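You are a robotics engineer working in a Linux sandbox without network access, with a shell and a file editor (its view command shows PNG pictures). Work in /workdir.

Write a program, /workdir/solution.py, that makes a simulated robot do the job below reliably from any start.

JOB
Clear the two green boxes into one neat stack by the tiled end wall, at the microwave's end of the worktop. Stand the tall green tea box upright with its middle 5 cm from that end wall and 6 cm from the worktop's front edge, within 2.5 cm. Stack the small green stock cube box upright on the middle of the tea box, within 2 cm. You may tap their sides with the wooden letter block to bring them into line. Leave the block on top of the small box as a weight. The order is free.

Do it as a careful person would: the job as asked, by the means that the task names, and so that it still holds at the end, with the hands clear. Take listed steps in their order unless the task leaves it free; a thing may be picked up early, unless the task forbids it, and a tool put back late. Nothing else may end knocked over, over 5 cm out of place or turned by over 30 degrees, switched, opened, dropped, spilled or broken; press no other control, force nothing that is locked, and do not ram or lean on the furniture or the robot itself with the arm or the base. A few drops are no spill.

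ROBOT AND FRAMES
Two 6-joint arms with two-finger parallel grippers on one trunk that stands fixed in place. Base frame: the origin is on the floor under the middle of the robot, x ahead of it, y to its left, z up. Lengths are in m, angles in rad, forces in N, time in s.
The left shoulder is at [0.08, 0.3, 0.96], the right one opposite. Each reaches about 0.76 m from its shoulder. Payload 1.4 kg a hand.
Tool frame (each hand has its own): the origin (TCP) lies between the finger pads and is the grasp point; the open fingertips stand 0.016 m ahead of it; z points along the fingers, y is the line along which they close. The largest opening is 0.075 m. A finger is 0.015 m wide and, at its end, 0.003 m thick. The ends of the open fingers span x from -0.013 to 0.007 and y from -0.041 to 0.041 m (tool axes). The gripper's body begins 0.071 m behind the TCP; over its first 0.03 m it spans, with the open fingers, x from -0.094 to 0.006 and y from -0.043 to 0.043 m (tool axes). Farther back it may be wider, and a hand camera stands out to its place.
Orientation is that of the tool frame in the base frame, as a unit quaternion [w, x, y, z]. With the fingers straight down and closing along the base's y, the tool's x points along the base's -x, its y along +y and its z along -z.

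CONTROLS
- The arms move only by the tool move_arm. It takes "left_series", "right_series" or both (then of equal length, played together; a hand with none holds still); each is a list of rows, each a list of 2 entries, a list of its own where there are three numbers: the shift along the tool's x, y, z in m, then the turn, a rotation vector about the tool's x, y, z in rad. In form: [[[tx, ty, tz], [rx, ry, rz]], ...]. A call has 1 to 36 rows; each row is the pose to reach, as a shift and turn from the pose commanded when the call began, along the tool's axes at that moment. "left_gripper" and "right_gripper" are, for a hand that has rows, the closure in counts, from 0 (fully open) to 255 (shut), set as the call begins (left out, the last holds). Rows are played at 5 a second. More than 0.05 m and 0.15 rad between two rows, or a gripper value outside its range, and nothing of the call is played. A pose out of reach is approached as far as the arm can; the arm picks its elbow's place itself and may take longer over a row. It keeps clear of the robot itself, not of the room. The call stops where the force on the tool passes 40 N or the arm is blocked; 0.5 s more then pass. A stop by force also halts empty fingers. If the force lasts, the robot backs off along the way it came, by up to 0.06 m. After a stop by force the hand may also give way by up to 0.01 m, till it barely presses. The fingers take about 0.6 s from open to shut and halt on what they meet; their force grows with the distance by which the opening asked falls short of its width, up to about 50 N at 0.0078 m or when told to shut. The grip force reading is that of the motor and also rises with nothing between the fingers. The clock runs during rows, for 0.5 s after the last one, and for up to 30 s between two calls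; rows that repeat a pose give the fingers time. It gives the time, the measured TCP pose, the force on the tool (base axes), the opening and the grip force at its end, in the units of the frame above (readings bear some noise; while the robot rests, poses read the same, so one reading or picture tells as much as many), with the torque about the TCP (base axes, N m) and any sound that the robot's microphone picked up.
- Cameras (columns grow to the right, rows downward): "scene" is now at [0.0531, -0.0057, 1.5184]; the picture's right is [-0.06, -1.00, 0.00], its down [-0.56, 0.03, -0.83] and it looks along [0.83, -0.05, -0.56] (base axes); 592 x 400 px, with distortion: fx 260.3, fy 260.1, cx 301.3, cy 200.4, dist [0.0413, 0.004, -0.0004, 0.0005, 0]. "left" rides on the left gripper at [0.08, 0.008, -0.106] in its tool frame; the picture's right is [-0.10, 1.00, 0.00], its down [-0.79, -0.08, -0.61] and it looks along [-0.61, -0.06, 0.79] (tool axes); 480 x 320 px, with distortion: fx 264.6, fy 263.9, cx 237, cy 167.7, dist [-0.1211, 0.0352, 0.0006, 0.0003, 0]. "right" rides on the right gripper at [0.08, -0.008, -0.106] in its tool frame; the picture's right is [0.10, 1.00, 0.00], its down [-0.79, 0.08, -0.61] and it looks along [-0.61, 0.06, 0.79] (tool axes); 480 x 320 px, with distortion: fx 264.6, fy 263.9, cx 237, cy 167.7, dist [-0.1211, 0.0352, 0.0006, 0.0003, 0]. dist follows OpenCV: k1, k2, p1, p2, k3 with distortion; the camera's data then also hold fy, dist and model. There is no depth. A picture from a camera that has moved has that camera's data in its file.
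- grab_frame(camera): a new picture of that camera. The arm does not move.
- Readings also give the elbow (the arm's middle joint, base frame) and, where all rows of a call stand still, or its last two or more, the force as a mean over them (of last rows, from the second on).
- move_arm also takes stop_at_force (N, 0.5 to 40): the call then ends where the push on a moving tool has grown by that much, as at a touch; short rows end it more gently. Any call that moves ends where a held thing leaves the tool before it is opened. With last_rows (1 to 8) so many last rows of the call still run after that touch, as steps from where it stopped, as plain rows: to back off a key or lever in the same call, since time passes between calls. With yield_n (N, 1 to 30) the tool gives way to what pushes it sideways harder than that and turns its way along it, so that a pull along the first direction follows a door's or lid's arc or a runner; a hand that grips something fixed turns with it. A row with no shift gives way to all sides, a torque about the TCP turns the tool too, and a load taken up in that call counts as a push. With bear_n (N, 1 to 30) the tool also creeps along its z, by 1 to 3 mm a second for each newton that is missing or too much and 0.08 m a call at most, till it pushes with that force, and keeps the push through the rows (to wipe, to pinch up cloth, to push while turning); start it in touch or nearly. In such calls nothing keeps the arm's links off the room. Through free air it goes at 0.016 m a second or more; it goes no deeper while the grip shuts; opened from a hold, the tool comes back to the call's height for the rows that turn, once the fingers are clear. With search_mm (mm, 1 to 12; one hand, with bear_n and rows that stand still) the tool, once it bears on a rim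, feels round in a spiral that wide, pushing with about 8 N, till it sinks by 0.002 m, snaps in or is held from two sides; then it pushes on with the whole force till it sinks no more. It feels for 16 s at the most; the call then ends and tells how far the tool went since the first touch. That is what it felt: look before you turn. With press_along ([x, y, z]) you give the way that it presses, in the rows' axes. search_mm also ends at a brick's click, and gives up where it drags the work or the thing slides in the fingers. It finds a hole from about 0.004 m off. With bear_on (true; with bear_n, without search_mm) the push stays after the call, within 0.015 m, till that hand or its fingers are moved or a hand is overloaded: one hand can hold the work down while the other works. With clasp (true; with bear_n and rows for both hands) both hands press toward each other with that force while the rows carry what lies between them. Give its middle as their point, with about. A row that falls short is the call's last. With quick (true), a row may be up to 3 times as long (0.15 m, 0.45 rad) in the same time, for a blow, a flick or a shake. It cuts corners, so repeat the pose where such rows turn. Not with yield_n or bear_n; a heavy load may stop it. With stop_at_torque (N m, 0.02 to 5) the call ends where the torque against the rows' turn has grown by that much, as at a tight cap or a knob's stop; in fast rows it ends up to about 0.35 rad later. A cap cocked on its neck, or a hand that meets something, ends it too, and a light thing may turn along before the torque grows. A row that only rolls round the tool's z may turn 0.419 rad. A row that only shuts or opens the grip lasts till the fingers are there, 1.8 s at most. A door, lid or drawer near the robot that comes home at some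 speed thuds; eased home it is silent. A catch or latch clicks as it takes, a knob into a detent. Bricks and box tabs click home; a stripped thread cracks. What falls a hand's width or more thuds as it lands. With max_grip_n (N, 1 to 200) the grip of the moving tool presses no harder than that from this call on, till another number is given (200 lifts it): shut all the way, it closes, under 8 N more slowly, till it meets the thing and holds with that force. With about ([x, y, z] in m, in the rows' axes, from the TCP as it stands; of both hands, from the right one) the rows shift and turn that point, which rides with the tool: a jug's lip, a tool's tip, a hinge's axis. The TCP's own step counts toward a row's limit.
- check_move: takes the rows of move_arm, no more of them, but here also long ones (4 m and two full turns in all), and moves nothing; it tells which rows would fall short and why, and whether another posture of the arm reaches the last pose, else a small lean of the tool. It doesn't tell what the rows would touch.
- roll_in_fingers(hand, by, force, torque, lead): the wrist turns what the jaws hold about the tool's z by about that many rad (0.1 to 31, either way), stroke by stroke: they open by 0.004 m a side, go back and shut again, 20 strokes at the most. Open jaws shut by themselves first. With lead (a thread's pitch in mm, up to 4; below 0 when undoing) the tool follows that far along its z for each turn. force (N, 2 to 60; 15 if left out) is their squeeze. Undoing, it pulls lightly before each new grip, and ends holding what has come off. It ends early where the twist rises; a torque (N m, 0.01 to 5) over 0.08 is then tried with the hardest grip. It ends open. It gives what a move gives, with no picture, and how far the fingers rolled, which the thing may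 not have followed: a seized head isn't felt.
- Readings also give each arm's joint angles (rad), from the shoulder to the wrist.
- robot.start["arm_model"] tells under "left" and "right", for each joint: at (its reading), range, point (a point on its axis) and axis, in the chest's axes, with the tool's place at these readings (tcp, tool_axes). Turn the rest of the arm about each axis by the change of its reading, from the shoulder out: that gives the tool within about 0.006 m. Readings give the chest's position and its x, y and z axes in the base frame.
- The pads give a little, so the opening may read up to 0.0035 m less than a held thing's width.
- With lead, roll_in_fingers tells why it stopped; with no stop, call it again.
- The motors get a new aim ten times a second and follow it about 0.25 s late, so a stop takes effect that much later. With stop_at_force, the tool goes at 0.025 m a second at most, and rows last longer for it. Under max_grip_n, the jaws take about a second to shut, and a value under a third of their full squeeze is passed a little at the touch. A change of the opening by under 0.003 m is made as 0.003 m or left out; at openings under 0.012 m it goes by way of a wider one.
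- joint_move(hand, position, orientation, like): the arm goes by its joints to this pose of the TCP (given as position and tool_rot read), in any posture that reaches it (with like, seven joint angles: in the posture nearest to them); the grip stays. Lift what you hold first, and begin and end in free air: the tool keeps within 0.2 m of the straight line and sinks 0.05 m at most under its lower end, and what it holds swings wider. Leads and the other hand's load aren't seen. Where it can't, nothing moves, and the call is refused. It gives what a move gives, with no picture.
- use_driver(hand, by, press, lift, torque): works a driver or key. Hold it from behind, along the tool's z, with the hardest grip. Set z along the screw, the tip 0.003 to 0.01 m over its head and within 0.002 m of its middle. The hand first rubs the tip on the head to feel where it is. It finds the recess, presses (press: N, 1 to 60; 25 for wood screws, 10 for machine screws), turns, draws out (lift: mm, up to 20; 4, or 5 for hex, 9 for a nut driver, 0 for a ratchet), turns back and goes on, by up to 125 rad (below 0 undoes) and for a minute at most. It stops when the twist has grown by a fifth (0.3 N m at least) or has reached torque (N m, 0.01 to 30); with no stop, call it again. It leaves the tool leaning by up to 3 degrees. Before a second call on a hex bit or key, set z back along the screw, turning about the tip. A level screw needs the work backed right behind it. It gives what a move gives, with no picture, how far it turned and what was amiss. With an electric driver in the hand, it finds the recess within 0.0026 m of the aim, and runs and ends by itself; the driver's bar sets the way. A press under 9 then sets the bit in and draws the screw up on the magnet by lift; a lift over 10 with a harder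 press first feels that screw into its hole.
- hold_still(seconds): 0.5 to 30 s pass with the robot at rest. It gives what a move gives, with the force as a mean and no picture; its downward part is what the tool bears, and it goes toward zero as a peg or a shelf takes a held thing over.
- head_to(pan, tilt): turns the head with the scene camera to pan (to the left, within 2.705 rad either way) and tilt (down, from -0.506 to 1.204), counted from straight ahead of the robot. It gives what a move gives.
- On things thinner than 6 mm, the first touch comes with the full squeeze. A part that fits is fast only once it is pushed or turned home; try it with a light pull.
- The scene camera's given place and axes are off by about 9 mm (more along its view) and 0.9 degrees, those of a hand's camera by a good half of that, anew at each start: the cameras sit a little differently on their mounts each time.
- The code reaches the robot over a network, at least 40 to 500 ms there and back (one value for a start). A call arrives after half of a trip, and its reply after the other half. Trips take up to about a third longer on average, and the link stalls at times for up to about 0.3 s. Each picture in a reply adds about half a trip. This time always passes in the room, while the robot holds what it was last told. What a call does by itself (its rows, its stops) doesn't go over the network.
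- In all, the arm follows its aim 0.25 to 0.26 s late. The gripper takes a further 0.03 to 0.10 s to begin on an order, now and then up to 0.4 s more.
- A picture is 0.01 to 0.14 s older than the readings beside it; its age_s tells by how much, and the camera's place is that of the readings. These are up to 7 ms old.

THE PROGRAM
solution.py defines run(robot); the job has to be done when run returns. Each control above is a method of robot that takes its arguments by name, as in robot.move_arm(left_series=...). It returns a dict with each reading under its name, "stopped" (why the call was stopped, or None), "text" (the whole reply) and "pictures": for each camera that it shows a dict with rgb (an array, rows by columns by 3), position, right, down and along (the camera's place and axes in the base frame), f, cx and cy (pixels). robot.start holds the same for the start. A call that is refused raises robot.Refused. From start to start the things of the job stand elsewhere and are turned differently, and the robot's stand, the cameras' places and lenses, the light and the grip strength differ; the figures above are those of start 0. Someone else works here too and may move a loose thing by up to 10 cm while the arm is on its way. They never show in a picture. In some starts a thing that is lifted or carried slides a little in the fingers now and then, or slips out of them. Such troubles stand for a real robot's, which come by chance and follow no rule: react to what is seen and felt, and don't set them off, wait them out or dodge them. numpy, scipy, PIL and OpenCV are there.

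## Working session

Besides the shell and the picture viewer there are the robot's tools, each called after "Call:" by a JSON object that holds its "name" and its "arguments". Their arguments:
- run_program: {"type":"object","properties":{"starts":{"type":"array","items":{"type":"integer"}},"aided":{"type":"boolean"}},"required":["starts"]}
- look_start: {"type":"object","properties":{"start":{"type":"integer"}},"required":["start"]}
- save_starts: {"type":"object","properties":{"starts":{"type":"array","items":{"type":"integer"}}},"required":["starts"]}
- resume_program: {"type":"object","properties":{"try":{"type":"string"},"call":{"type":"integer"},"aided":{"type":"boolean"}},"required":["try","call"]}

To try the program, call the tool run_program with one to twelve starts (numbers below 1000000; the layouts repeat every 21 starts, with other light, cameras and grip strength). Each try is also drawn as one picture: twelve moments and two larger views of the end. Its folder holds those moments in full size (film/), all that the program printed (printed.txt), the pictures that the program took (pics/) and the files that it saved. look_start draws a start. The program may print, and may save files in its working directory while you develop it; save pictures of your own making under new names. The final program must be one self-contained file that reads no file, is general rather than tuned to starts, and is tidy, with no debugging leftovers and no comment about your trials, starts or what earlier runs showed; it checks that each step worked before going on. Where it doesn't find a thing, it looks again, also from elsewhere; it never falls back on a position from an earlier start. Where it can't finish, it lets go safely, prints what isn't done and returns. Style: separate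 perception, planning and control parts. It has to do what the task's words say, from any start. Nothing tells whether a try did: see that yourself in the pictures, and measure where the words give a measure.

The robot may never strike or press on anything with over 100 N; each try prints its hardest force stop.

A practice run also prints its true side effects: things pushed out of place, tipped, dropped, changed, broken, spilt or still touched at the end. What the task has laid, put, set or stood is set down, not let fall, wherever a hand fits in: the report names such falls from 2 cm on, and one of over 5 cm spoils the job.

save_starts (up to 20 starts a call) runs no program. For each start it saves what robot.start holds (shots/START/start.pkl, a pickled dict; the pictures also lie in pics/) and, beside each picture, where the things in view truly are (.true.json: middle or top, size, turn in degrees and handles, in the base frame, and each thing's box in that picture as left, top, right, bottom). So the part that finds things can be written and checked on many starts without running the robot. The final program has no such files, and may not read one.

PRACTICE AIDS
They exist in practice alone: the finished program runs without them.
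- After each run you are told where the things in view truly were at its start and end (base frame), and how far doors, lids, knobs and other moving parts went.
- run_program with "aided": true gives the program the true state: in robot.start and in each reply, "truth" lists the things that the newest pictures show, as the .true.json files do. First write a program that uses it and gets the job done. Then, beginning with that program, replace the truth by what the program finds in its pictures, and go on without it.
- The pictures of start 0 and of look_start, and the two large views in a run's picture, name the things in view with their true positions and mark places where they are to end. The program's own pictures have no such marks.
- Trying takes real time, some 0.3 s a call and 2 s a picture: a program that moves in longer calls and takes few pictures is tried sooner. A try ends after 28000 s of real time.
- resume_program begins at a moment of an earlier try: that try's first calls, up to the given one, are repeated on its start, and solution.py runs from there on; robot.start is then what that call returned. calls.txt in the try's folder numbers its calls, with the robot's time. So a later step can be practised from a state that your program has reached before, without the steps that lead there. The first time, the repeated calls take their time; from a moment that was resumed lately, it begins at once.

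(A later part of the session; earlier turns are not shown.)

```bash
cd /workdir; cat src/a_geometry.py src/b_vision.py
```

```text
"""Stacks the tea box, the stock cube box and the letter block in the corner of the worktop."""

import functools
import itertools
import math
from collections import namedtuple

import cv2
import numpy as np

# =====================================================================================
# What is known beforehand, and small geometry helpers
# =====================================================================================

TOP = 0.91                  # height of the worktop
SLAB = 0.038                # height of its front face
SIZES = {
    "tea": np.array([0.075, 0.065, 0.13]),
    "stock": np.array([0.07, 0.04, 0.06]),
    "block": np.array([0.04, 0.04, 0.04]),
}
HANDS = ("left", "right")
X, Y, Z = np.eye(3)
DEG = np.pi / 180


def turn(rotation_vector):
    return cv2.Rodrigues(np.asarray(rotation_vector, float))[0]


def turn_vector(rotation):
    return cv2.Rodrigues(np.ascontiguousarray(rotation[:3, :3]))[0].ravel()


def frame(rotation=None, position=(0, 0, 0)):
    """A pose as a 4 x 4 matrix."""
    pose = np.eye(4)
    if rotation is not None:
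        pose[:3, :3] = rotation
    pose[:3, 3] = position
    return pose


def twist(six):
    """The pose made of a shift and a rotation vector."""
    return frame(turn(six[3:]), six[:3])


def inverse(pose):
    return frame(pose[:3, :3].T, -pose[:3, :3].T @ pose[:3, 3])


def apply(pose, points):
    return points @ pose[:3, :3].T + pose[:3, 3]


def shifted(pose, shift):
    return frame(pose[:3, :3], pose[:3, 3] + shift)


def turned(pose, rotation_vector):
    """The pose turned about its own origin, by a rotation vector in the outer frame."""
    return frame(turn(rotation_vector) @ pose[:3, :3], pose[:3, 3])


def from_quaternion(quaternion):
    w, vector = quaternion[0], np.array(quaternion[1:], float)
    length = np.linalg.norm(vector)
    return turn(vector * 2 * np.arctan2(length, w) / max(length, 1e-12))


def corners(size):
    return np.array(list(itertools.product((-0.5, 0.5), repeat=3))) * size


def angle_between(first, second):
    cosine = (np.trace(first[:3, :3].T @ second[:3, :3]) - 1) / 2
    return math.acos(min(1.0, max(-1.0, cosine)))


def wrapped(angle, period=2 * np.pi):
    return (angle + period / 2) % period - period / 2


def ladder(extent, step):
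    """Evenly spaced values around zero that cover -extent to extent."""
    count = int(extent / step + 0.5)
    return np.arange(-count, count + 1) * step


def heading(azimuth):
    return np.array([math.cos(azimuth), math.sin(azimuth), 0.0])


def hand_axes(azimuth, pitch, roll=0.0):
    """Tool axes for fingers that point toward azimuth, raised by pitch from straight down."""
    along = math.sin(pitch) * heading(azimuth) - math.cos(pitch) * Z
    across = heading(azimuth + np.pi / 2)
    under = -math.cos(pitch) * heading(azimuth) - math.sin(pitch) * Z
    return np.column_stack([under, across, along]) @ turn(roll * Z)


def upward_axis(pose):
    """Which of a box's axes is nearest to upright."""
    return int(np.argmax(np.abs(pose[2, :3])))


def half_height(name, pose):
    return np.abs(pose[2, :3]) @ SIZES[name] / 2


def levelled(pose):
    """The pose of a box once it has settled on the face that is lowest."""
    up = pose[:3, upward_axis(pose)]
    lean = np.cross(up * np.sign(up[2]), Z)
    sine = np.linalg.norm(lean)
    return turned(pose, lean * math.asin(min(sine, 1.0)) / max(sine, 1e-9))


def resting(name, pose, support):
    """The pose levelled and set on a support of that height."""
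    pose = levelled(pose)
    return shifted(pose, Z * (support + half_height(name, pose) - pose[2, 3]))


Posture = namedtuple("Posture", "slack points axes")
UPPER_ARM, FOREARM, WRIST_LINK, ELBOW_SET = 0.264, 0.2523, 0.074, 0.2405
JOINT_RANGES = ((-1.53, 2.05), (0.04, 3.05), (-1.53, 1.53), (-1.53, 1.53), (-2.05, 2.05))


def solve_arm(hand, tool):
    """Where an arm's joints lie for a tool pose, and its slack to the limits of reach (roughly, in m)."""
    base = np.array([0.06, 0.3 if hand == "left" else -0.3, 0.96])
    along = tool[:3, 2]
    wrist = tool[:3, 3] - 0.1664 * along - 0.044 * tool[:3, 0]
    azimuth = math.atan2(wrist[1] - base[1], wrist[0] - base[0])
    out, side = heading(azimuth), heading(azimuth + np.pi / 2)
    yaw, rise = math.asin(max(-1.0, min(1.0, along @ side))), math.atan2(along[2], along @ out)
    link_normal = math.sin(rise) * out - math.cos(rise) * Z
    shoulder = base + 0.02 * out
    bend_point = wrist - WRIST_LINK * (math.cos(rise) * out + math.sin(rise) * Z)
    run, climb = (bend_point - shoulder) @ out, bend_point[2] - shoulder[2]
    span = math.hypot(run, climb)
    bend = math.acos(max(-1.0, min(1.0, (span ** 2 - UPPER_ARM ** 2 - FOREARM ** 2) / (2 * UPPER_ARM * FOREARM))))
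    lift = math.atan2(climb, run) + math.atan2(FOREARM * math.sin(bend), UPPER_ARM + FOREARM * math.cos(bend))
    elbow = shoulder + UPPER_ARM * (math.cos(lift) * out + math.sin(lift) * Z)
    roll = math.atan2(-tool[:3, 1] @ link_normal, tool[:3, 0] @ link_normal)
    angles = (np.pi / 2 - lift, bend + ELBOW_SET, lift - bend - rise - ELBOW_SET, yaw, roll)
    room = min(min(angle - low, high - angle) for angle, (low, high) in zip(angles, JOINT_RANGES))
    return Posture(min(UPPER_ARM + FOREARM - span, 0.12 * room),
                   np.array([base, shoulder, elbow, bend_point, wrist, wrist]),
                   np.array([Z, side, side, side, link_normal, along]))


# =====================================================================================
# Perception: pictures, models of what they show, and matching the two
# =====================================================================================

Segment = namedtuple("Segment", "start end outward cue")
Samples = namedtuple("Samples", "points pixels normals cues segments")
Match = namedtuple("Match", "score index shift")

# An edge cue lists the colour layers that may drop outward across it, and a drop that counts.
EDGE_CUES = {
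    "green": (("green", 0.06),),
    "label": (("pale", 0.05),),
    "wood": (("warm", 0.04),),
    "dark": (("dark", 0.07),),
    "beige": (("blue", 0.012), ("warm", 0.04)),
}


class Picture:
    """One camera picture, its lens and the colour layers drawn from it."""

    def __init__(self, data):
        axes = np.array([data["right"], data["down"], data["along"]], float).T
        self.given_pose = frame(turn(turn_vector(axes)), data["position"])
        self.focal = np.array([data["f"], data.get("fy", data["f"])])
        self.centre = np.array([data["cx"], data["cy"]])
        self.distortion = data.get("dist", np.zeros(5))
        self.height, self.width = data["rgb"].shape[:2]
        smooth = cv2.GaussianBlur(data["rgb"].astype(np.float32), (0, 0), 0.8)
        red, green, blue = cv2.split(np.log(smooth + 15))
        self.layers = {
            "green": np.clip(green - red - 2 * np.maximum(blue - green - 0.1, 0), -0.2, 0.5),
            "pale": np.clip(blue - red, -0.6, -0.05),
            "warm": np.clip(red - blue, 0.05, 0.55),
            "blue": np.minimum(blue - green, -0.05),
            "red": red - green,
            "dark": -(red + green + blue) / 3,
        }
        self.slopes = {
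            name: np.dstack([cv2.Sobel(layer, cv2.CV_32F, 1, 0), cv2.Sobel(layer, cv2.CV_32F, 0, 1)]) / 8
            for name, layer in self.layers.items()
        }
        self.hues = {
            "green": np.clip((self.layers["green"] - 0.27) / 0.12, -1, 1),
            "warm": np.clip((red - blue - 0.12) / 0.1, -1, 1),
        }

    def project(self, points):
        """Pixels of points given in the camera's frame."""
        x, y = (points[:, :2] / np.maximum(points[:, 2:], 1e-3)).T
        k1, k2, p1, p2, k3 = self.distortion
        r2 = np.minimum(x * x + y * y, 3.0)
        gain = 1 + r2 * (k1 + r2 * (k2 + r2 * k3))
        bent = np.column_stack([x * gain + 2 * p1 * x * y + p2 * (r2 + 2 * x * x),
                                y * gain + 2 * p2 * x * y + p1 * (r2 + 2 * y * y)])
        return bent * self.focal + self.centre

    def holds(self, pixels, border=3):
        return ((pixels >= border) & (pixels < (self.width - border, self.height - border))).all(axis=-1)

    def cover(self, bodies, margin):
        """A mask of the convex bodies, each given by its corners in the camera's frame."""
        mask = np.zeros((self.height, self.width), np.uint8)
        for body in bodies:
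            a, b = np.triu_indices(len(body), 1)
            points = (body[a] + np.linspace(0, 1, 5)[:, None, None] * (body[b] - body[a])).reshape(-1, 3)
            points = points[points[:, 2] > 0.02]
            if len(points) > 2:
                pixels = np.clip(self.project(points), -2000, 2000).round().astype(np.int32)
                cv2.fillConvexPoly(mask, cv2.convexHull(pixels), 1)
        return cv2.dilate(mask, np.ones((2 * margin + 1, 2 * margin + 1), np.uint8))


def read_at(image, pixels):
    """An image's values at an array of pixels, of any shape."""
    spots = pixels.reshape(1, -1, 2).astype(np.float32)
    values = cv2.remap(image, spots, None, cv2.INTER_LINEAR, borderMode=cv2.BORDER_REPLICATE)
    return values.reshape(pixels.shape[:-1] + image.shape[2:])


class Lines:
    """A model that is nothing but fixed line segments."""

    hue = None

    def __init__(self, segments, slack):
        self.fixed, self.slack = segments, slack

    def segments(self, eye):
        return self.fixed


class Cuboid:
    """A box or block: its outline, and the hue to expect on and around it."""

    def __init__(self, name):
        self.size = SIZES[name]
        self.printed = name != "block"
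        self.slack = 0.0004 if self.printed else 0.0007
        self.hue = "green" if self.printed else "warm"

    def facing(self, eye):
        return [(axis, side) for axis in range(3) for side in (-1, 1) if side * eye[axis] > self.size[axis] / 2]

    def segments(self, eye):
        seen, axes, found = self.facing(eye), np.eye(3), []
        for (axis, side), other, way in itertools.product(seen, range(3), (-1, 1)):
            if other != axis and (other, way) not in seen:
                middle = (side * axes[axis] + way * axes[other]) * self.size / 2
                half = axes[3 - axis - other] * self.size * 0.42
                white_band = (axis, other, way) == (1, 2, -1)
                cue = "beige" if not self.printed else "label" if white_band else "green"
                found.append(Segment(middle - half, middle + half, way * axes[other], cue))
        return found

    def spots(self, eye):
        """Points on the faces in view, with the hue expected there: +1 has it, -1 lacks it."""
        points, signs = [], []
        for axis, side in self.facing(eye):
            normal = side * np.eye(3)[axis]
            sight = eye - normal * self.size / 2
            slant = normal @ sight / np.linalg.norm(sight)
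            if slant < 0.2:
                continue
            layout = FACE_PRINTS[axis if self.printed else 2]
            for across, up, sign in layout[::1 if slant > 0.45 else 2]:
                points.append(np.insert([across, up], axis, side / 2) * self.size)
                signs.append(sign)
        return np.array(points).reshape(-1, 3), np.array(signs)


# Spots on a box's narrow side, wide side and lid: across, up (shares of the face), green or not.
FACE_PRINTS = (
    [(a, u, 1) for u in (0.05, 0.2) for a in (-0.35, 0, 0.35)] + [(a, -0.28, -1) for a in (-0.2, 0, 0.2)],
    [(a, u, 1) for u in (0.4, -0.15) for a in (-0.42, 0.42)]
    + [(a, u, -1) for u in (-0.44, -0.3) for a in (-0.24, 0.24)] + [(0, -0.44, -1)],
    [(a, u, 1) for u in (-0.28, 0.28) for a in (-0.28, 0.28)] + [(0, 0, 1)],
)


def sample_outline(picture, model, pose, spacing):
    """Points along a model's outline as the camera would see them with the model at this pose."""
    share = np.linspace(0, 1, 64)[:, None]
    parts = []
    for index, segment in enumerate(model.segments(inverse(pose)[:3, 3])):
        points = segment.start + share * (segment.end - segment.start)
        seen = apply(pose, points)
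        pixels = picture.project(seen)
        inside = np.flatnonzero(picture.holds(pixels) & (seen[:, 2] > 0.03))
        if len(inside) < 2:
            continue
        along = np.gradient(pixels, axis=0)[inside]
        run = np.cumsum(np.linalg.norm(along, axis=1))
        count = int(np.clip(run[-1] / spacing + 0.5, 1, 24))
        pick = np.searchsorted(run, (np.arange(count) + 0.5) / count * run[-1])
        along, pick = along[pick], inside[pick]
        normals = along[:, ::-1] * (1, -1) / (np.linalg.norm(along, axis=1, keepdims=True) + 1e-9)
        out = picture.project(seen[pick] + 0.001 * pose[:3, :3] @ segment.outward) - pixels[pick]
        normals *= np.where((normals * out).sum(axis=1, keepdims=True) < 0, -1, 1)
        parts.append((points[pick], pixels[pick], normals, np.full(count, segment.cue, "U5"), np.full(count, index)))
    return Samples(*map(np.concatenate, zip(*parts))) if parts else None


class Matcher:
    """Finds a model in one picture, leaving out the pixels that something else hides."""

    PAD = 64
    HIDDEN_SCORE = 0.3

    def __init__(self, picture, model, hidden):
        self.picture, self.model, self.hidden = picture, model, hidden
        self.maps = {}

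    def padded(self, image, hidden_value):
        image = np.where(self.hidden, np.float32(hidden_value), image)
        return np.pad(image, self.PAD, constant_values=hidden_value)

    def edge_map(self, cue, direction):
        if (cue, direction) not in self.maps:
            normal = np.array([np.cos(direction * np.pi / 8), np.sin(direction * np.pi / 8)], np.float32)
            strength = np.max([-(self.picture.slopes[layer] @ normal) / drop for layer, drop in EDGE_CUES[cue]], axis=0)
            strength = cv2.GaussianBlur(np.maximum(strength, 0), (0, 0), 0.7)
            self.maps[cue, direction] = self.padded(strength ** 2 / (strength ** 2 + 0.4), self.HIDDEN_SCORE)
        return self.maps[cue, direction]

    def hue_map(self):
        if "hue" not in self.maps:
            self.maps["hue"] = self.padded(self.picture.hues[self.model.hue], 0)
        return self.maps["hue"]

    def spacing(self, pose):
        if self.model.hue is None:
            return 7
        return max(2.5, self.model.size.sum() / 18 * self.picture.focal[0] / max(pose[2, 3], 0.05))

    def scores(self, pose, reach):
        """How well the model fits, for each shift in the picture of up to reach pixels."""
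        def around(image, pixel):
            column, row = np.round(pixel).astype(int) + self.PAD
            return image[row - reach:row + reach + 1, column - reach:column + reach + 1]

        samples = sample_outline(self.picture, self.model, pose, self.spacing(pose))
        if samples is None:
            return None
        directions = np.round(np.arctan2(*samples.normals.T[::-1]) / (np.pi / 8)).astype(int) % 16
        total = sum(around(self.edge_map(cue, direction), pixel)
                    for cue, direction, pixel in zip(samples.cues, directions, samples.pixels))
        total = (total + 2 * self.HIDDEN_SCORE) / (len(directions) + 2)
        if self.model.hue is not None:
            points, signs = self.model.spots(inverse(pose)[:3, 3])
            pixels = self.picture.project(apply(pose, points))
            inside = self.picture.holds(pixels)
            agreement = sum(sign * around(self.hue_map(), pixel) for sign, pixel in zip(signs[inside], pixels[inside]))
            total = total + 0.4 * (agreement / max(len(signs), 1) - 0.7)
        return total

    def search(self, poses, reach):
        """The best of these poses and its best shift in the picture."""
        reach = int(min(reach, self.PAD))
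        steps = np.arange(-reach, reach + 1) / reach
        penalty = 0.04 * (steps[:, None] ** 2 + steps ** 2)
        best = Match(-1, 0, np.zeros(2))
        for index, pose in enumerate(poses):
            scores = self.scores(pose, reach)
            if scores is not None:
                row, column = np.unravel_index(np.argmax(scores - penalty), scores.shape)
                score = scores[row, column] - penalty[row, column]
                if score > best.score:
                    best = Match(score, index, np.array([column, row]) - reach)
        return best

    def edges(self, pose, shift=0, reach=2.5):
        """The picture's edges next to the model's outline: the samples moved onto them, their noise,
        and the share of the unhidden outline that has such an edge."""
        samples = sample_outline(self.picture, self.model, pose, 0.6 * self.spacing(pose))
        if samples is None:
            return None, None, 0
        offsets = np.arange(-reach - 0.5, reach + 0.6, 0.25)
        lanes = (samples.pixels + shift)[:, None] + offsets[:, None] * samples.normals[:, None]
        strength = np.zeros(lanes.shape[:2])
        for cue in set(samples.cues):
            for layer, drop in EDGE_CUES[cue]:
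                fall = -(read_at(self.picture.slopes[layer], lanes) * samples.normals[:, None]).sum(axis=2) / drop
                strength = np.maximum(strength, fall * (samples.cues == cue)[:, None])
        strength = cv2.GaussianBlur(strength, (7, 1), 1.5)
        peak, rows = strength.argmax(axis=1), np.arange(len(lanes))
        free = self.picture.holds(lanes[rows, peak]) & (read_at(self.hidden, samples.pixels + shift) == 0)
        good = free & (strength[rows, peak] > 0.6) & (peak > 0) & (peak < len(offsets) - 1)
        if good.sum() < 5:
            return None, None, 0
        found = Samples(*(part[good] for part in samples._replace(pixels=lanes[rows, peak])))
        blur = np.hypot(0.4, self.model.slack * self.picture.focal[0] / apply(pose, found.points)[:, 2])
        sharing = np.bincount(found.segments)[found.segments]
        return found, blur * np.sqrt(np.maximum(sharing / 2, 1)), good.sum() / free.sum()


class Estimate:
    """A Gaussian belief over named groups of numbers."""

    def __init__(self):
        self.mean, self.covariance, self.slots = np.zeros(0), np.zeros((0, 0)), {}

    def reset(self, name, spread, value=0.0):
        """Starts a group anew, independent of all else."""
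        if name not in self.slots:
            self.slots[name] = np.arange(len(self.mean), len(self.mean) + len(spread))
            self.mean = np.pad(self.mean, (0, len(spread)))
            self.covariance = np.pad(self.covariance, (0, len(spread)))
        slot = self.slots[name]
        self.mean[slot] = value
        self.covariance[slot, :] = self.covariance[:, slot] = 0
        self.loosen(name, spread)

    def loosen(self, name, spread):
        self.covariance[self.slots[name], self.slots[name]] += np.square(spread)

    def fade(self, name, keep, spread):
        """Lets a group drift back toward zero and its usual spread."""
        scale = np.ones(len(self.mean))
        scale[self.slots[name]] = keep
        self.mean, self.covariance = self.mean * scale, self.covariance * np.outer(scale, scale)
        self.loosen(name, spread * math.sqrt(1 - keep ** 2))

    def snapshot(self):
        return Fit(self.mean.copy(), self.covariance.copy(), 0.0, {})

    def accept(self, fit):
        self.mean, self.covariance = fit.state.copy(), (fit.covariance + fit.covariance.T) / 2

    def get(self, name, state=None):
        return (self.mean if state is None else state)[self.slots[name]]

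    def slopes(self, names, function, state):
        """A function's value and its derivatives by the numbers of the named groups."""
        value = function(state)
        slopes = np.zeros((len(value), len(state)))
        for index in np.concatenate([self.slots[name] for name in names]):
            nudged = state.copy()
            nudged[index] += 1e-5
            slopes[:, index] = (function(nudged) - value) / 1e-5
        return value, slopes

    def spread(self, names, function):
        slopes = self.slopes(names, function, self.mean)[1]
        return np.sqrt(np.diag(slopes @ self.covariance @ slopes.T))

    def solve(self, names, errors, noise, state, outlier):
        """One Gauss-Newton step from state toward zero errors: the new state, its covariance,
        and how surprising it is."""
        value, slopes = self.slopes(names, errors, state)
        noise = noise * np.sqrt(1 + (value / outlier) ** 2)
        coupling = slopes @ self.covariance
        weights = np.linalg.inv(coupling @ slopes.T + np.diag(noise ** 2))
        pull = weights @ (slopes @ (state - self.mean) - value)
        surprise = pull @ coupling @ slopes.T @ pull
        return self.mean + coupling.T @ pull, self.covariance - coupling.T @ weights @ coupling, surprise


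Track = namedtuple("Track", "name groups pose_of matcher pose shift")
Fit = namedtuple("Fit", "state covariance surprise support")


def fit_outlines(estimate, tracks):
    """Refines the matches of one picture together. A track's pose_of(state) is its model's pose in the
    camera and depends on its groups; its pose and shift tell where the search found it."""
    state, groups = estimate.mean, sorted({group for track in tracks for group in track.groups})
    for reach, outliers in ((3.5, (1e3, 4.0, 2.0)), (2.5, (1.5, 1.0)), (2.0, (1.0,))):
        edges = [track.matcher.edges(track.pose, track.shift, reach) for track in tracks]
        seen = [(track, found, noise) for track, (found, noise, _) in zip(tracks, edges) if found]
        support = {track.name: edge[2] for track, edge in zip(tracks, edges)}
        if not seen:
            return Fit(estimate.mean, estimate.covariance, np.inf, support)

        def errors(trial):
            return np.concatenate([
                ((track.matcher.picture.project(apply(track.pose_of(trial), found.points)) - found.pixels)
                 * found.normals).sum(axis=1) for track, found, _ in seen])

        noises = np.concatenate([noise for _, _, noise in seen])
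        for outlier in outliers:
            state, covariance, surprise = estimate.solve(groups, errors, noises, state, outlier)
        tracks = [track._replace(pose=track.pose_of(state), shift=0) for track in tracks]
    return Fit(state, covariance, surprise, support)


# One finger, in the tool's axes, with y counted outward from its pad.
FINGER_OUTER_EDGE = np.array([[0.007, 0.003, 0.015], [0.007, 0.0072, -0.012], [0.007, 0.0225, -0.05]])
FINGER_INNER_EDGE = np.array([[0.005, 0, 0.016], [-0.004, 0, 0.016], [-0.027, 0, -0.0137]])
FINGER_BODY = np.array([[0.007, 0, 0.016], [0.007, 0.003, 0.016], [-0.005, 0, 0.016], [-0.005, 0.003, 0.016],
                        [0.007, 0.026, -0.058], [0.007, 0, -0.058], [-0.06, 0, -0.058], [-0.085, 0.026, -0.07]])
HAND_BASE = corners(np.array([0.1, 0.1, 0.04])) + (-0.042, 0, -0.078)


def on_finger(points, side, opening):
    return (points + Y * opening / 2) * (1, side, 1)


def finger_lines(opening):
    segments = []
    for side in (-1, 1):
        for edge, outward in ((FINGER_OUTER_EDGE, side * Y), (FINGER_INNER_EDGE, -side * Y)):
            points = on_finger(edge, side, opening)
            segments += [Segment(a, b, outward, "dark") for a, b in zip(points, points[1:])]
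        tip = on_finger(np.array([[0.007, 0.0008, 0.016], [0.007, 0.0022, 0.016]]), side, opening)
        segments.append(Segment(tip[0], tip[1], X + Z, "dark"))
    return Lines(segments, 0.0003)


def hand_bodies(opening):
    return [on_finger(FINGER_BODY, side, opening) for side in (-1, 1)] + [HAND_BASE]


# In a frame at the corner where the worktop's front edge meets the end wall.
FRONT_EDGE = Lines([Segment(np.array([0, a, -SLAB]), np.array([0, a + 0.24, -SLAB]), -Z, "wood")
                    for a in (0.01, 0.25, 0.49)], 0.0007)
WALL_FOOT = Lines([Segment(0.01 * X, 0.19 * X, -Y, "wood")], 0.0007)
```

```bash
cd /workdir; cat src/c_world.py
```

```text
RESTING_TURNS = {
    "tea": [np.eye(3), turn(X * np.pi / 2), turn(Y * np.pi / 2)],
    "stock": [np.eye(3), turn(X * np.pi), turn(X * np.pi / 2), turn(Y * np.pi / 2)],
    "block": [np.eye(3)],
}
CARRIERS = {"tea": [], "stock": ["tea"], "block": ["tea", "stock"]}


class World:
    """What the pictures have shown: the things, the worktop's corner, and how cameras and arms err."""

    FOUND = 0.5
    SUPPORTED = 0.6
    SURPRISING = 30
    WANDER = np.array([0.002] * 3 + [0.5 * DEG] * 3)

    def __init__(self, readings):
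        self.estimate = Estimate()
        self.estimate.reset("scene", [0.004, 0.004, 0.008] + [0.55 * DEG] * 3)
        self.estimate.reset("corner", [0.1, 0.1], [0.5, -0.5])
        for hand in HANDS:
            self.estimate.reset(hand + " mount", [0.003, 0.003, 0.007] + [0.5 * DEG] * 3)
            self.estimate.reset(hand + " joints", np.array([0.9, 1.2, 1.2, 2.2, 1.7, 2.0]) * DEG)
            self.estimate.reset(hand + " fixed", [0.002] * 3 + [0.6 * DEG] * 3)
            self.estimate.reset(hand + " wander", self.WANDER)
        self.last_looked_from = dict(readings)
        self.mounts, self.calibrated = {}, set()
        self.turns, self.holders = {}, {}
        self.corner_found = False

    # ---- the current belief

    def corner(self, state=None):
        return np.append(self.estimate.get("corner", state), TOP)

    def knows(self, name):
        return name in self.turns

    def pose(self, name, state=None):
        """A thing's pose in the base frame or, while it is held, in the tool's frame."""
        value = self.estimate.get(name, state)
        return frame(turn(value[3:]) @ self.turns[name], value[:3])

    def loose_things(self):
        return {name: self.pose(name) for name in self.turns if name not in self.holders}

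    def arm_error(self, hand, tool):
        """A function of the state: the true tool pose in the frame of the pose that the arm reads."""
        posture = solve_arm(hand, tool)
        moves = np.hstack([np.cross(posture.axes, tool[:3, 3] - posture.points) @ tool[:3, :3],
                           posture.axes @ tool[:3, :3]])
        get = self.estimate.get
        return lambda state=None: twist(get(hand + " joints", state) @ moves + get(hand + " fixed", state)
                                        + get(hand + " wander", state))

    def true_tool(self, hand, reading):
        return reading @ self.arm_error(hand, reading)()

    def reading_for(self, hand, tool):
        """What the arm will read when its tool truly has this pose."""
        reading = tool
        for _ in range(2):
            reading = tool @ inverse(self.arm_error(hand, reading)())
        return reading

    # ---- what the hands do to things

    def put(self, name, pose, spread, holder=None):
        self.forget(name)
        self.turns[name] = pose[:3, :3]
        self.estimate.reset(name, spread, np.append(pose[:3, 3], np.zeros(3)))
        if holder:
            self.holders[name] = holder

    def put_resting(self, name, pose, shift_spread, turn_spread):
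        self.put(name, pose, [shift_spread, shift_spread, 0.0005, 0.002, 0.002, turn_spread])

    def put_held(self, name, hand, pose):
        self.put(name, pose, [0.004, 0.0015, 0.004, 2 * DEG, 3 * DEG, 2 * DEG], hand)

    def forget(self, name):
        self.turns.pop(name, None)
        self.holders.pop(name, None)

    # ---- views

    def scene_view(self, data):
        picture = Picture(data)
        return View(self, picture, None, ["scene"],
                    lambda state: picture.given_pose @ twist(self.estimate.get("scene", state)), [])

    def hand_view(self, hand, data, reading, opening):
        picture = Picture(data)
        self.mounts.setdefault(hand, inverse(reading) @ picture.given_pose)
        before, self.last_looked_from[hand] = self.last_looked_from[hand], reading
        travel = np.linalg.norm(reading[:3, 3] - before[:3, 3]) / 0.2 + angle_between(reading, before) / 0.7
        self.estimate.fade(hand + " wander", math.exp(-travel - 0.03), self.WANDER)
        if hand not in self.calibrated and hand not in self.holders.values() and opening > 0.05:
            self.calibrate_mount(hand, picture, opening)
        error = self.arm_error(hand, reading)
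        fingers = [apply(inverse(self.mount(hand)), body) for body in hand_bodies(opening)]
        return View(self, picture, hand, [hand + part for part in (" joints", " fixed", " wander", " mount")],
                    lambda state: reading @ error(state) @ self.mount(hand, state), fingers)

    def mount(self, hand, state=None):
        return self.mounts[hand] @ twist(self.estimate.get(hand + " mount", state))

    def calibrate_mount(self, hand, picture, opening):
        """Finds how a hand's camera sits from the outline of its own fingers."""
        matcher = Matcher(picture, finger_lines(opening), picture.cover([], 0))
        poses = [shifted(inverse(self.mount(hand)), Z * depth) for depth in np.arange(-0.021, 0.022, 0.003)]
        match = matcher.search(poses, 22)
        fit = fit_outlines(self.estimate, [Track("fingers", [hand + " mount"], lambda s: inverse(self.mount(hand, s)),
                                                 matcher, poses[match.index], match.shift)])
        if fit.support["fingers"] > 0.9 and fit.surprise < self.SURPRISING:
            self.estimate.accept(fit)
            self.calibrated.add(hand)


class View:
    """One picture, and the ways to learn about the world from it."""

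    def __init__(self, world, picture, hand, groups, camera_of, screens):
        self.world, self.estimate, self.picture, self.hand = world, world.estimate, picture, hand
        self.groups, self.screens, self.camera_of = groups, screens, camera_of

    def from_base(self, state=None):
        return inverse(self.camera_of(state))

    def subject(self, name):
        """A model, the groups that its pose in the camera depends on, and that pose as a function."""
        world = self.world
        if name in ("edge", "wall"):
            return (FRONT_EDGE if name == "edge" else WALL_FOOT, self.groups + ["corner"],
                    lambda state: self.from_base(state) @ frame(None, world.corner(state)))
        if name in world.holders:
            return (Cuboid(name), [self.hand + " mount", name],
                    lambda state: inverse(world.mount(self.hand, state)) @ world.pose(name, state))
        return Cuboid(name), self.groups + [name], lambda state: self.from_base(state) @ world.pose(name, state)

    def things(self):
        return [name for name in self.world.turns if self.world.holders.get(name, self.hand) == self.hand]

    def matcher(self, name, model, depth):
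        """A matcher that leaves out the fingers, things in front, and the other green box."""
        bodies = list(self.screens)
        for other in self.things():
            pose = self.subject(other)[2](None)
            if other != name and (pose[2, 3] < depth or {name, other} == {"tea", "stock"}):
                bodies.append(apply(pose, corners(SIZES[other])))
        return Matcher(self.picture, model, self.picture.cover(bodies, 3 if self.hand else 2))

    def track(self, name, leeway=0.0):
        """Searches near the expected place, and up to leeway (m) beyond what the belief allows."""
        model, groups, pose_of = self.subject(name)
        pose = pose_of(None)
        samples = sample_outline(self.picture, model, pose, 7)
        if samples is None or len(samples.points) < 6:
            return None
        middle = samples.points.mean(axis=0, keepdims=True) if model.hue is None else np.zeros((1, 3))
        centre = apply(pose, middle)[0]
        if centre[2] < 0.05:
            return None
        matcher = self.matcher(name, model, np.inf if model.hue is None else centre[2])
        if (read_at(matcher.hidden, samples.pixels) == 0).mean() < 0.3:
            return None
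        spread = self.estimate.spread(groups, lambda state: np.append(
            apply(pose_of(state), middle), turn_vector(pose_of(state) @ inverse(pose))))
        sight = centre / np.linalg.norm(centre)
        reach = (3 * spread[:2].max() + leeway) * self.picture.focal[0] / centre[2] + 3
        if model.hue is None:
            poses = [frame(turn(sight * roll)) @ pose for roll in ladder(2.5 * spread[5], DEG)]
        else:
            upright = self.from_base()[:3, 2]
            poses = [shifted(turned(pose, upright * yaw), sight * depth)
                     for depth in ladder(2.5 * spread[2] + leeway, 0.035 * centre[2])
                     for yaw in ladder(2 * np.linalg.norm(spread[3:] * upright), 9 * DEG)]
        match = matcher.search(poses, reach)
        if match.score < World.FOUND:
            return None
        return Track(name, groups, pose_of, matcher, poses[match.index], match.shift)

    def learn(self, focus=()):
        """Fits all that is where it is expected. Things in focus are sought more widely, and may have
        shifted. Returns the names of what was seen."""
        before = self.estimate.snapshot()
        tracks = []
        for name in ["edge", *focus, *(other for other in self.things() if other not in focus), "wall"]:
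            track = self.track(name, 0.012 if name in focus else 0.0)
            if track:
                tracks.append(track)
                if name == "edge":
                    fit = fit_outlines(self.estimate, tracks)
                    if fit.surprise < World.SURPRISING:
                        self.estimate.accept(fit)
        self.estimate.accept(before)
        loosened = False
        while tracks:
            fit = fit_outlines(self.estimate, tracks)
            worst = min(tracks, key=lambda track: fit.support[track.name])
            if fit.surprise < World.SURPRISING and fit.support[worst.name] > World.SUPPORTED:
                self.estimate.accept(fit)
                return {track.name for track in tracks}
            doubted = [track.name for track in tracks if track.name in focus]
            if doubted and not loosened and (worst.name in focus or fit.surprise >= World.SURPRISING):
                for name in doubted:
                    self.loosen(name)
                loosened = True
            else:
                tracks = [track for track in tracks if track is not worst]
        self.estimate.accept(before)
        return set()

    def loosen(self, name):
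        if name in self.world.holders:
            self.estimate.loosen(name, [0.01, 0, 0.01, 0, 10 * DEG, 0])
        else:
            self.estimate.loosen(name, [0.015, 0.015, 0, 0, 0, 10 * DEG])

    def find_corner(self):
        """Sweeps the front edge and then the foot of the end wall through the picture."""
        for index, (name, way) in enumerate((("edge", X), ("wall", Y))):
            model, groups, pose_of = self.subject(name)
            matcher = Matcher(self.picture, model, self.picture.cover([], 0))
            start, axis = pose_of(None), self.from_base()[:3, :3] @ way
            poses = [shifted(start, axis * step) for step in ladder(0.2, 0.005)]
            match = matcher.search(poses, 1)
            fit = fit_outlines(self.estimate, [Track(name, groups, pose_of, matcher, poses[match.index], match.shift)])
            if match.score < World.FOUND or fit.support[name] < World.SUPPORTED:
                self.estimate.reset("corner", [0.1, 0.1], [0.5, -0.5])
                return
            self.estimate.accept(fit)
        self.world.corner_found = True

    def blobs(self, name, hidden):
        """Middles and radii of the patches that have the thing's telling colour."""
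        layers = self.picture.layers
        if name == "block":
            usual = cv2.blur(layers["red"], (41, 41))
            mask = (layers["red"] > np.maximum(usual, 0.2) + 0.13) & (layers["blue"] > -0.4)
        else:
            mask = self.picture.hues["green"] > 0.3
        mask = cv2.morphologyEx((mask & (hidden == 0)).astype(np.uint8), cv2.MORPH_CLOSE, np.ones((5, 5), np.uint8))
        _, _, stats, middles = cv2.connectedComponentsWithStats(mask)
        return [(middle, max(stat[2:4]) / 2) for stat, middle in zip(stats[1:], middles[1:])
                if stat[4] > (5 if name == "block" else 25)]

    def places(self, name):
        """Points on the worktop and on other things, where this one could be standing."""
        ahead, along = np.mgrid[0:0.26:0.01, 0.01:1.1:0.01].reshape(2, -1)
        free = (ahead < 0.2) | (along > 0.44)
        groups = [np.column_stack([ahead, along, 0 * ahead])[free] + self.world.corner()]
        for other, pose in self.world.loose_things().items():
            if other in CARRIERS[name]:
                groups.append((pose[:3, 3] + Z * half_height(other, pose))[None])
        return groups

    def find(self, name):
        """Searches the whole worktop for a thing whose place is not known."""
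        self.world.forget(name)
        model, camera = Cuboid(name), self.from_base()
        matcher = self.matcher(name, model, 0.0)
        period = np.pi / 2 if name == "block" else np.pi
        best = (World.FOUND, None)
        for (middle, radius), places in itertools.product(self.blobs(name, matcher.hidden), self.places(name)):
            seen = apply(camera, places + Z * model.size[2] / 2)
            size = model.size.max() * self.picture.focal[0] / np.maximum(seen[:, 2], 0.05)
            miss = np.linalg.norm(self.picture.project(seen) - middle, axis=1)
            near = np.flatnonzero((miss < 0.6 * size + radius) & (seen[:, 2] > 0.1) & (radius > 0.1 * size))
            depths = np.round(np.log(seen[near, 2]) / (0.08 if self.hand else 10))
            for depth in set(depths):
                index = min(near[depths == depth], key=lambda i: miss[i])
                for tipped, rest in enumerate(RESTING_TURNS[name]):
                    turns = [turn(Z * yaw) @ rest for yaw in np.arange(0, period, 10 * DEG)]
                    if name == "stock" and tipped > 1:
                        turns += [turn(Z * np.pi) @ rotation for rotation in turns]
                    score, pose = self.scan(name, matcher, turns, places[index], radius + 0.4 * size[index])
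                    if np.linalg.norm((places - pose[:3, 3])[:, :2], axis=1).min() < 0.035:
                        best = max(best, (score - 0.03 * bool(tipped), pose), key=lambda entry: entry[0])
        if best[1] is not None:
            self.world.put_resting(name, best[1], 0.01, 6 * DEG)
            if name not in self.learn([name]):
                self.world.forget(name)

    def scan(self, name, matcher, turns, place, reach):
        """The best pose near a place, among these turns, and its score."""
        camera, support = self.from_base(), place[2]
        for reach in (reach, 4):
            poses = [resting(name, frame(rotation, place), support) for rotation in turns]
            match = matcher.search([camera @ pose for pose in poses], reach)
            centre = poses[match.index][:3, 3]
            pixels = self.picture.project(apply(camera, centre + 0.001 * np.array([0 * X, X, Y])))
            slopes = (pixels[1:] - pixels[0]).T / 0.001
            place = centre + np.append(np.linalg.lstsq(slopes, match.shift, rcond=0.25)[0], 0)
        return match.score, resting(name, frame(turns[match.index], place), support)
```

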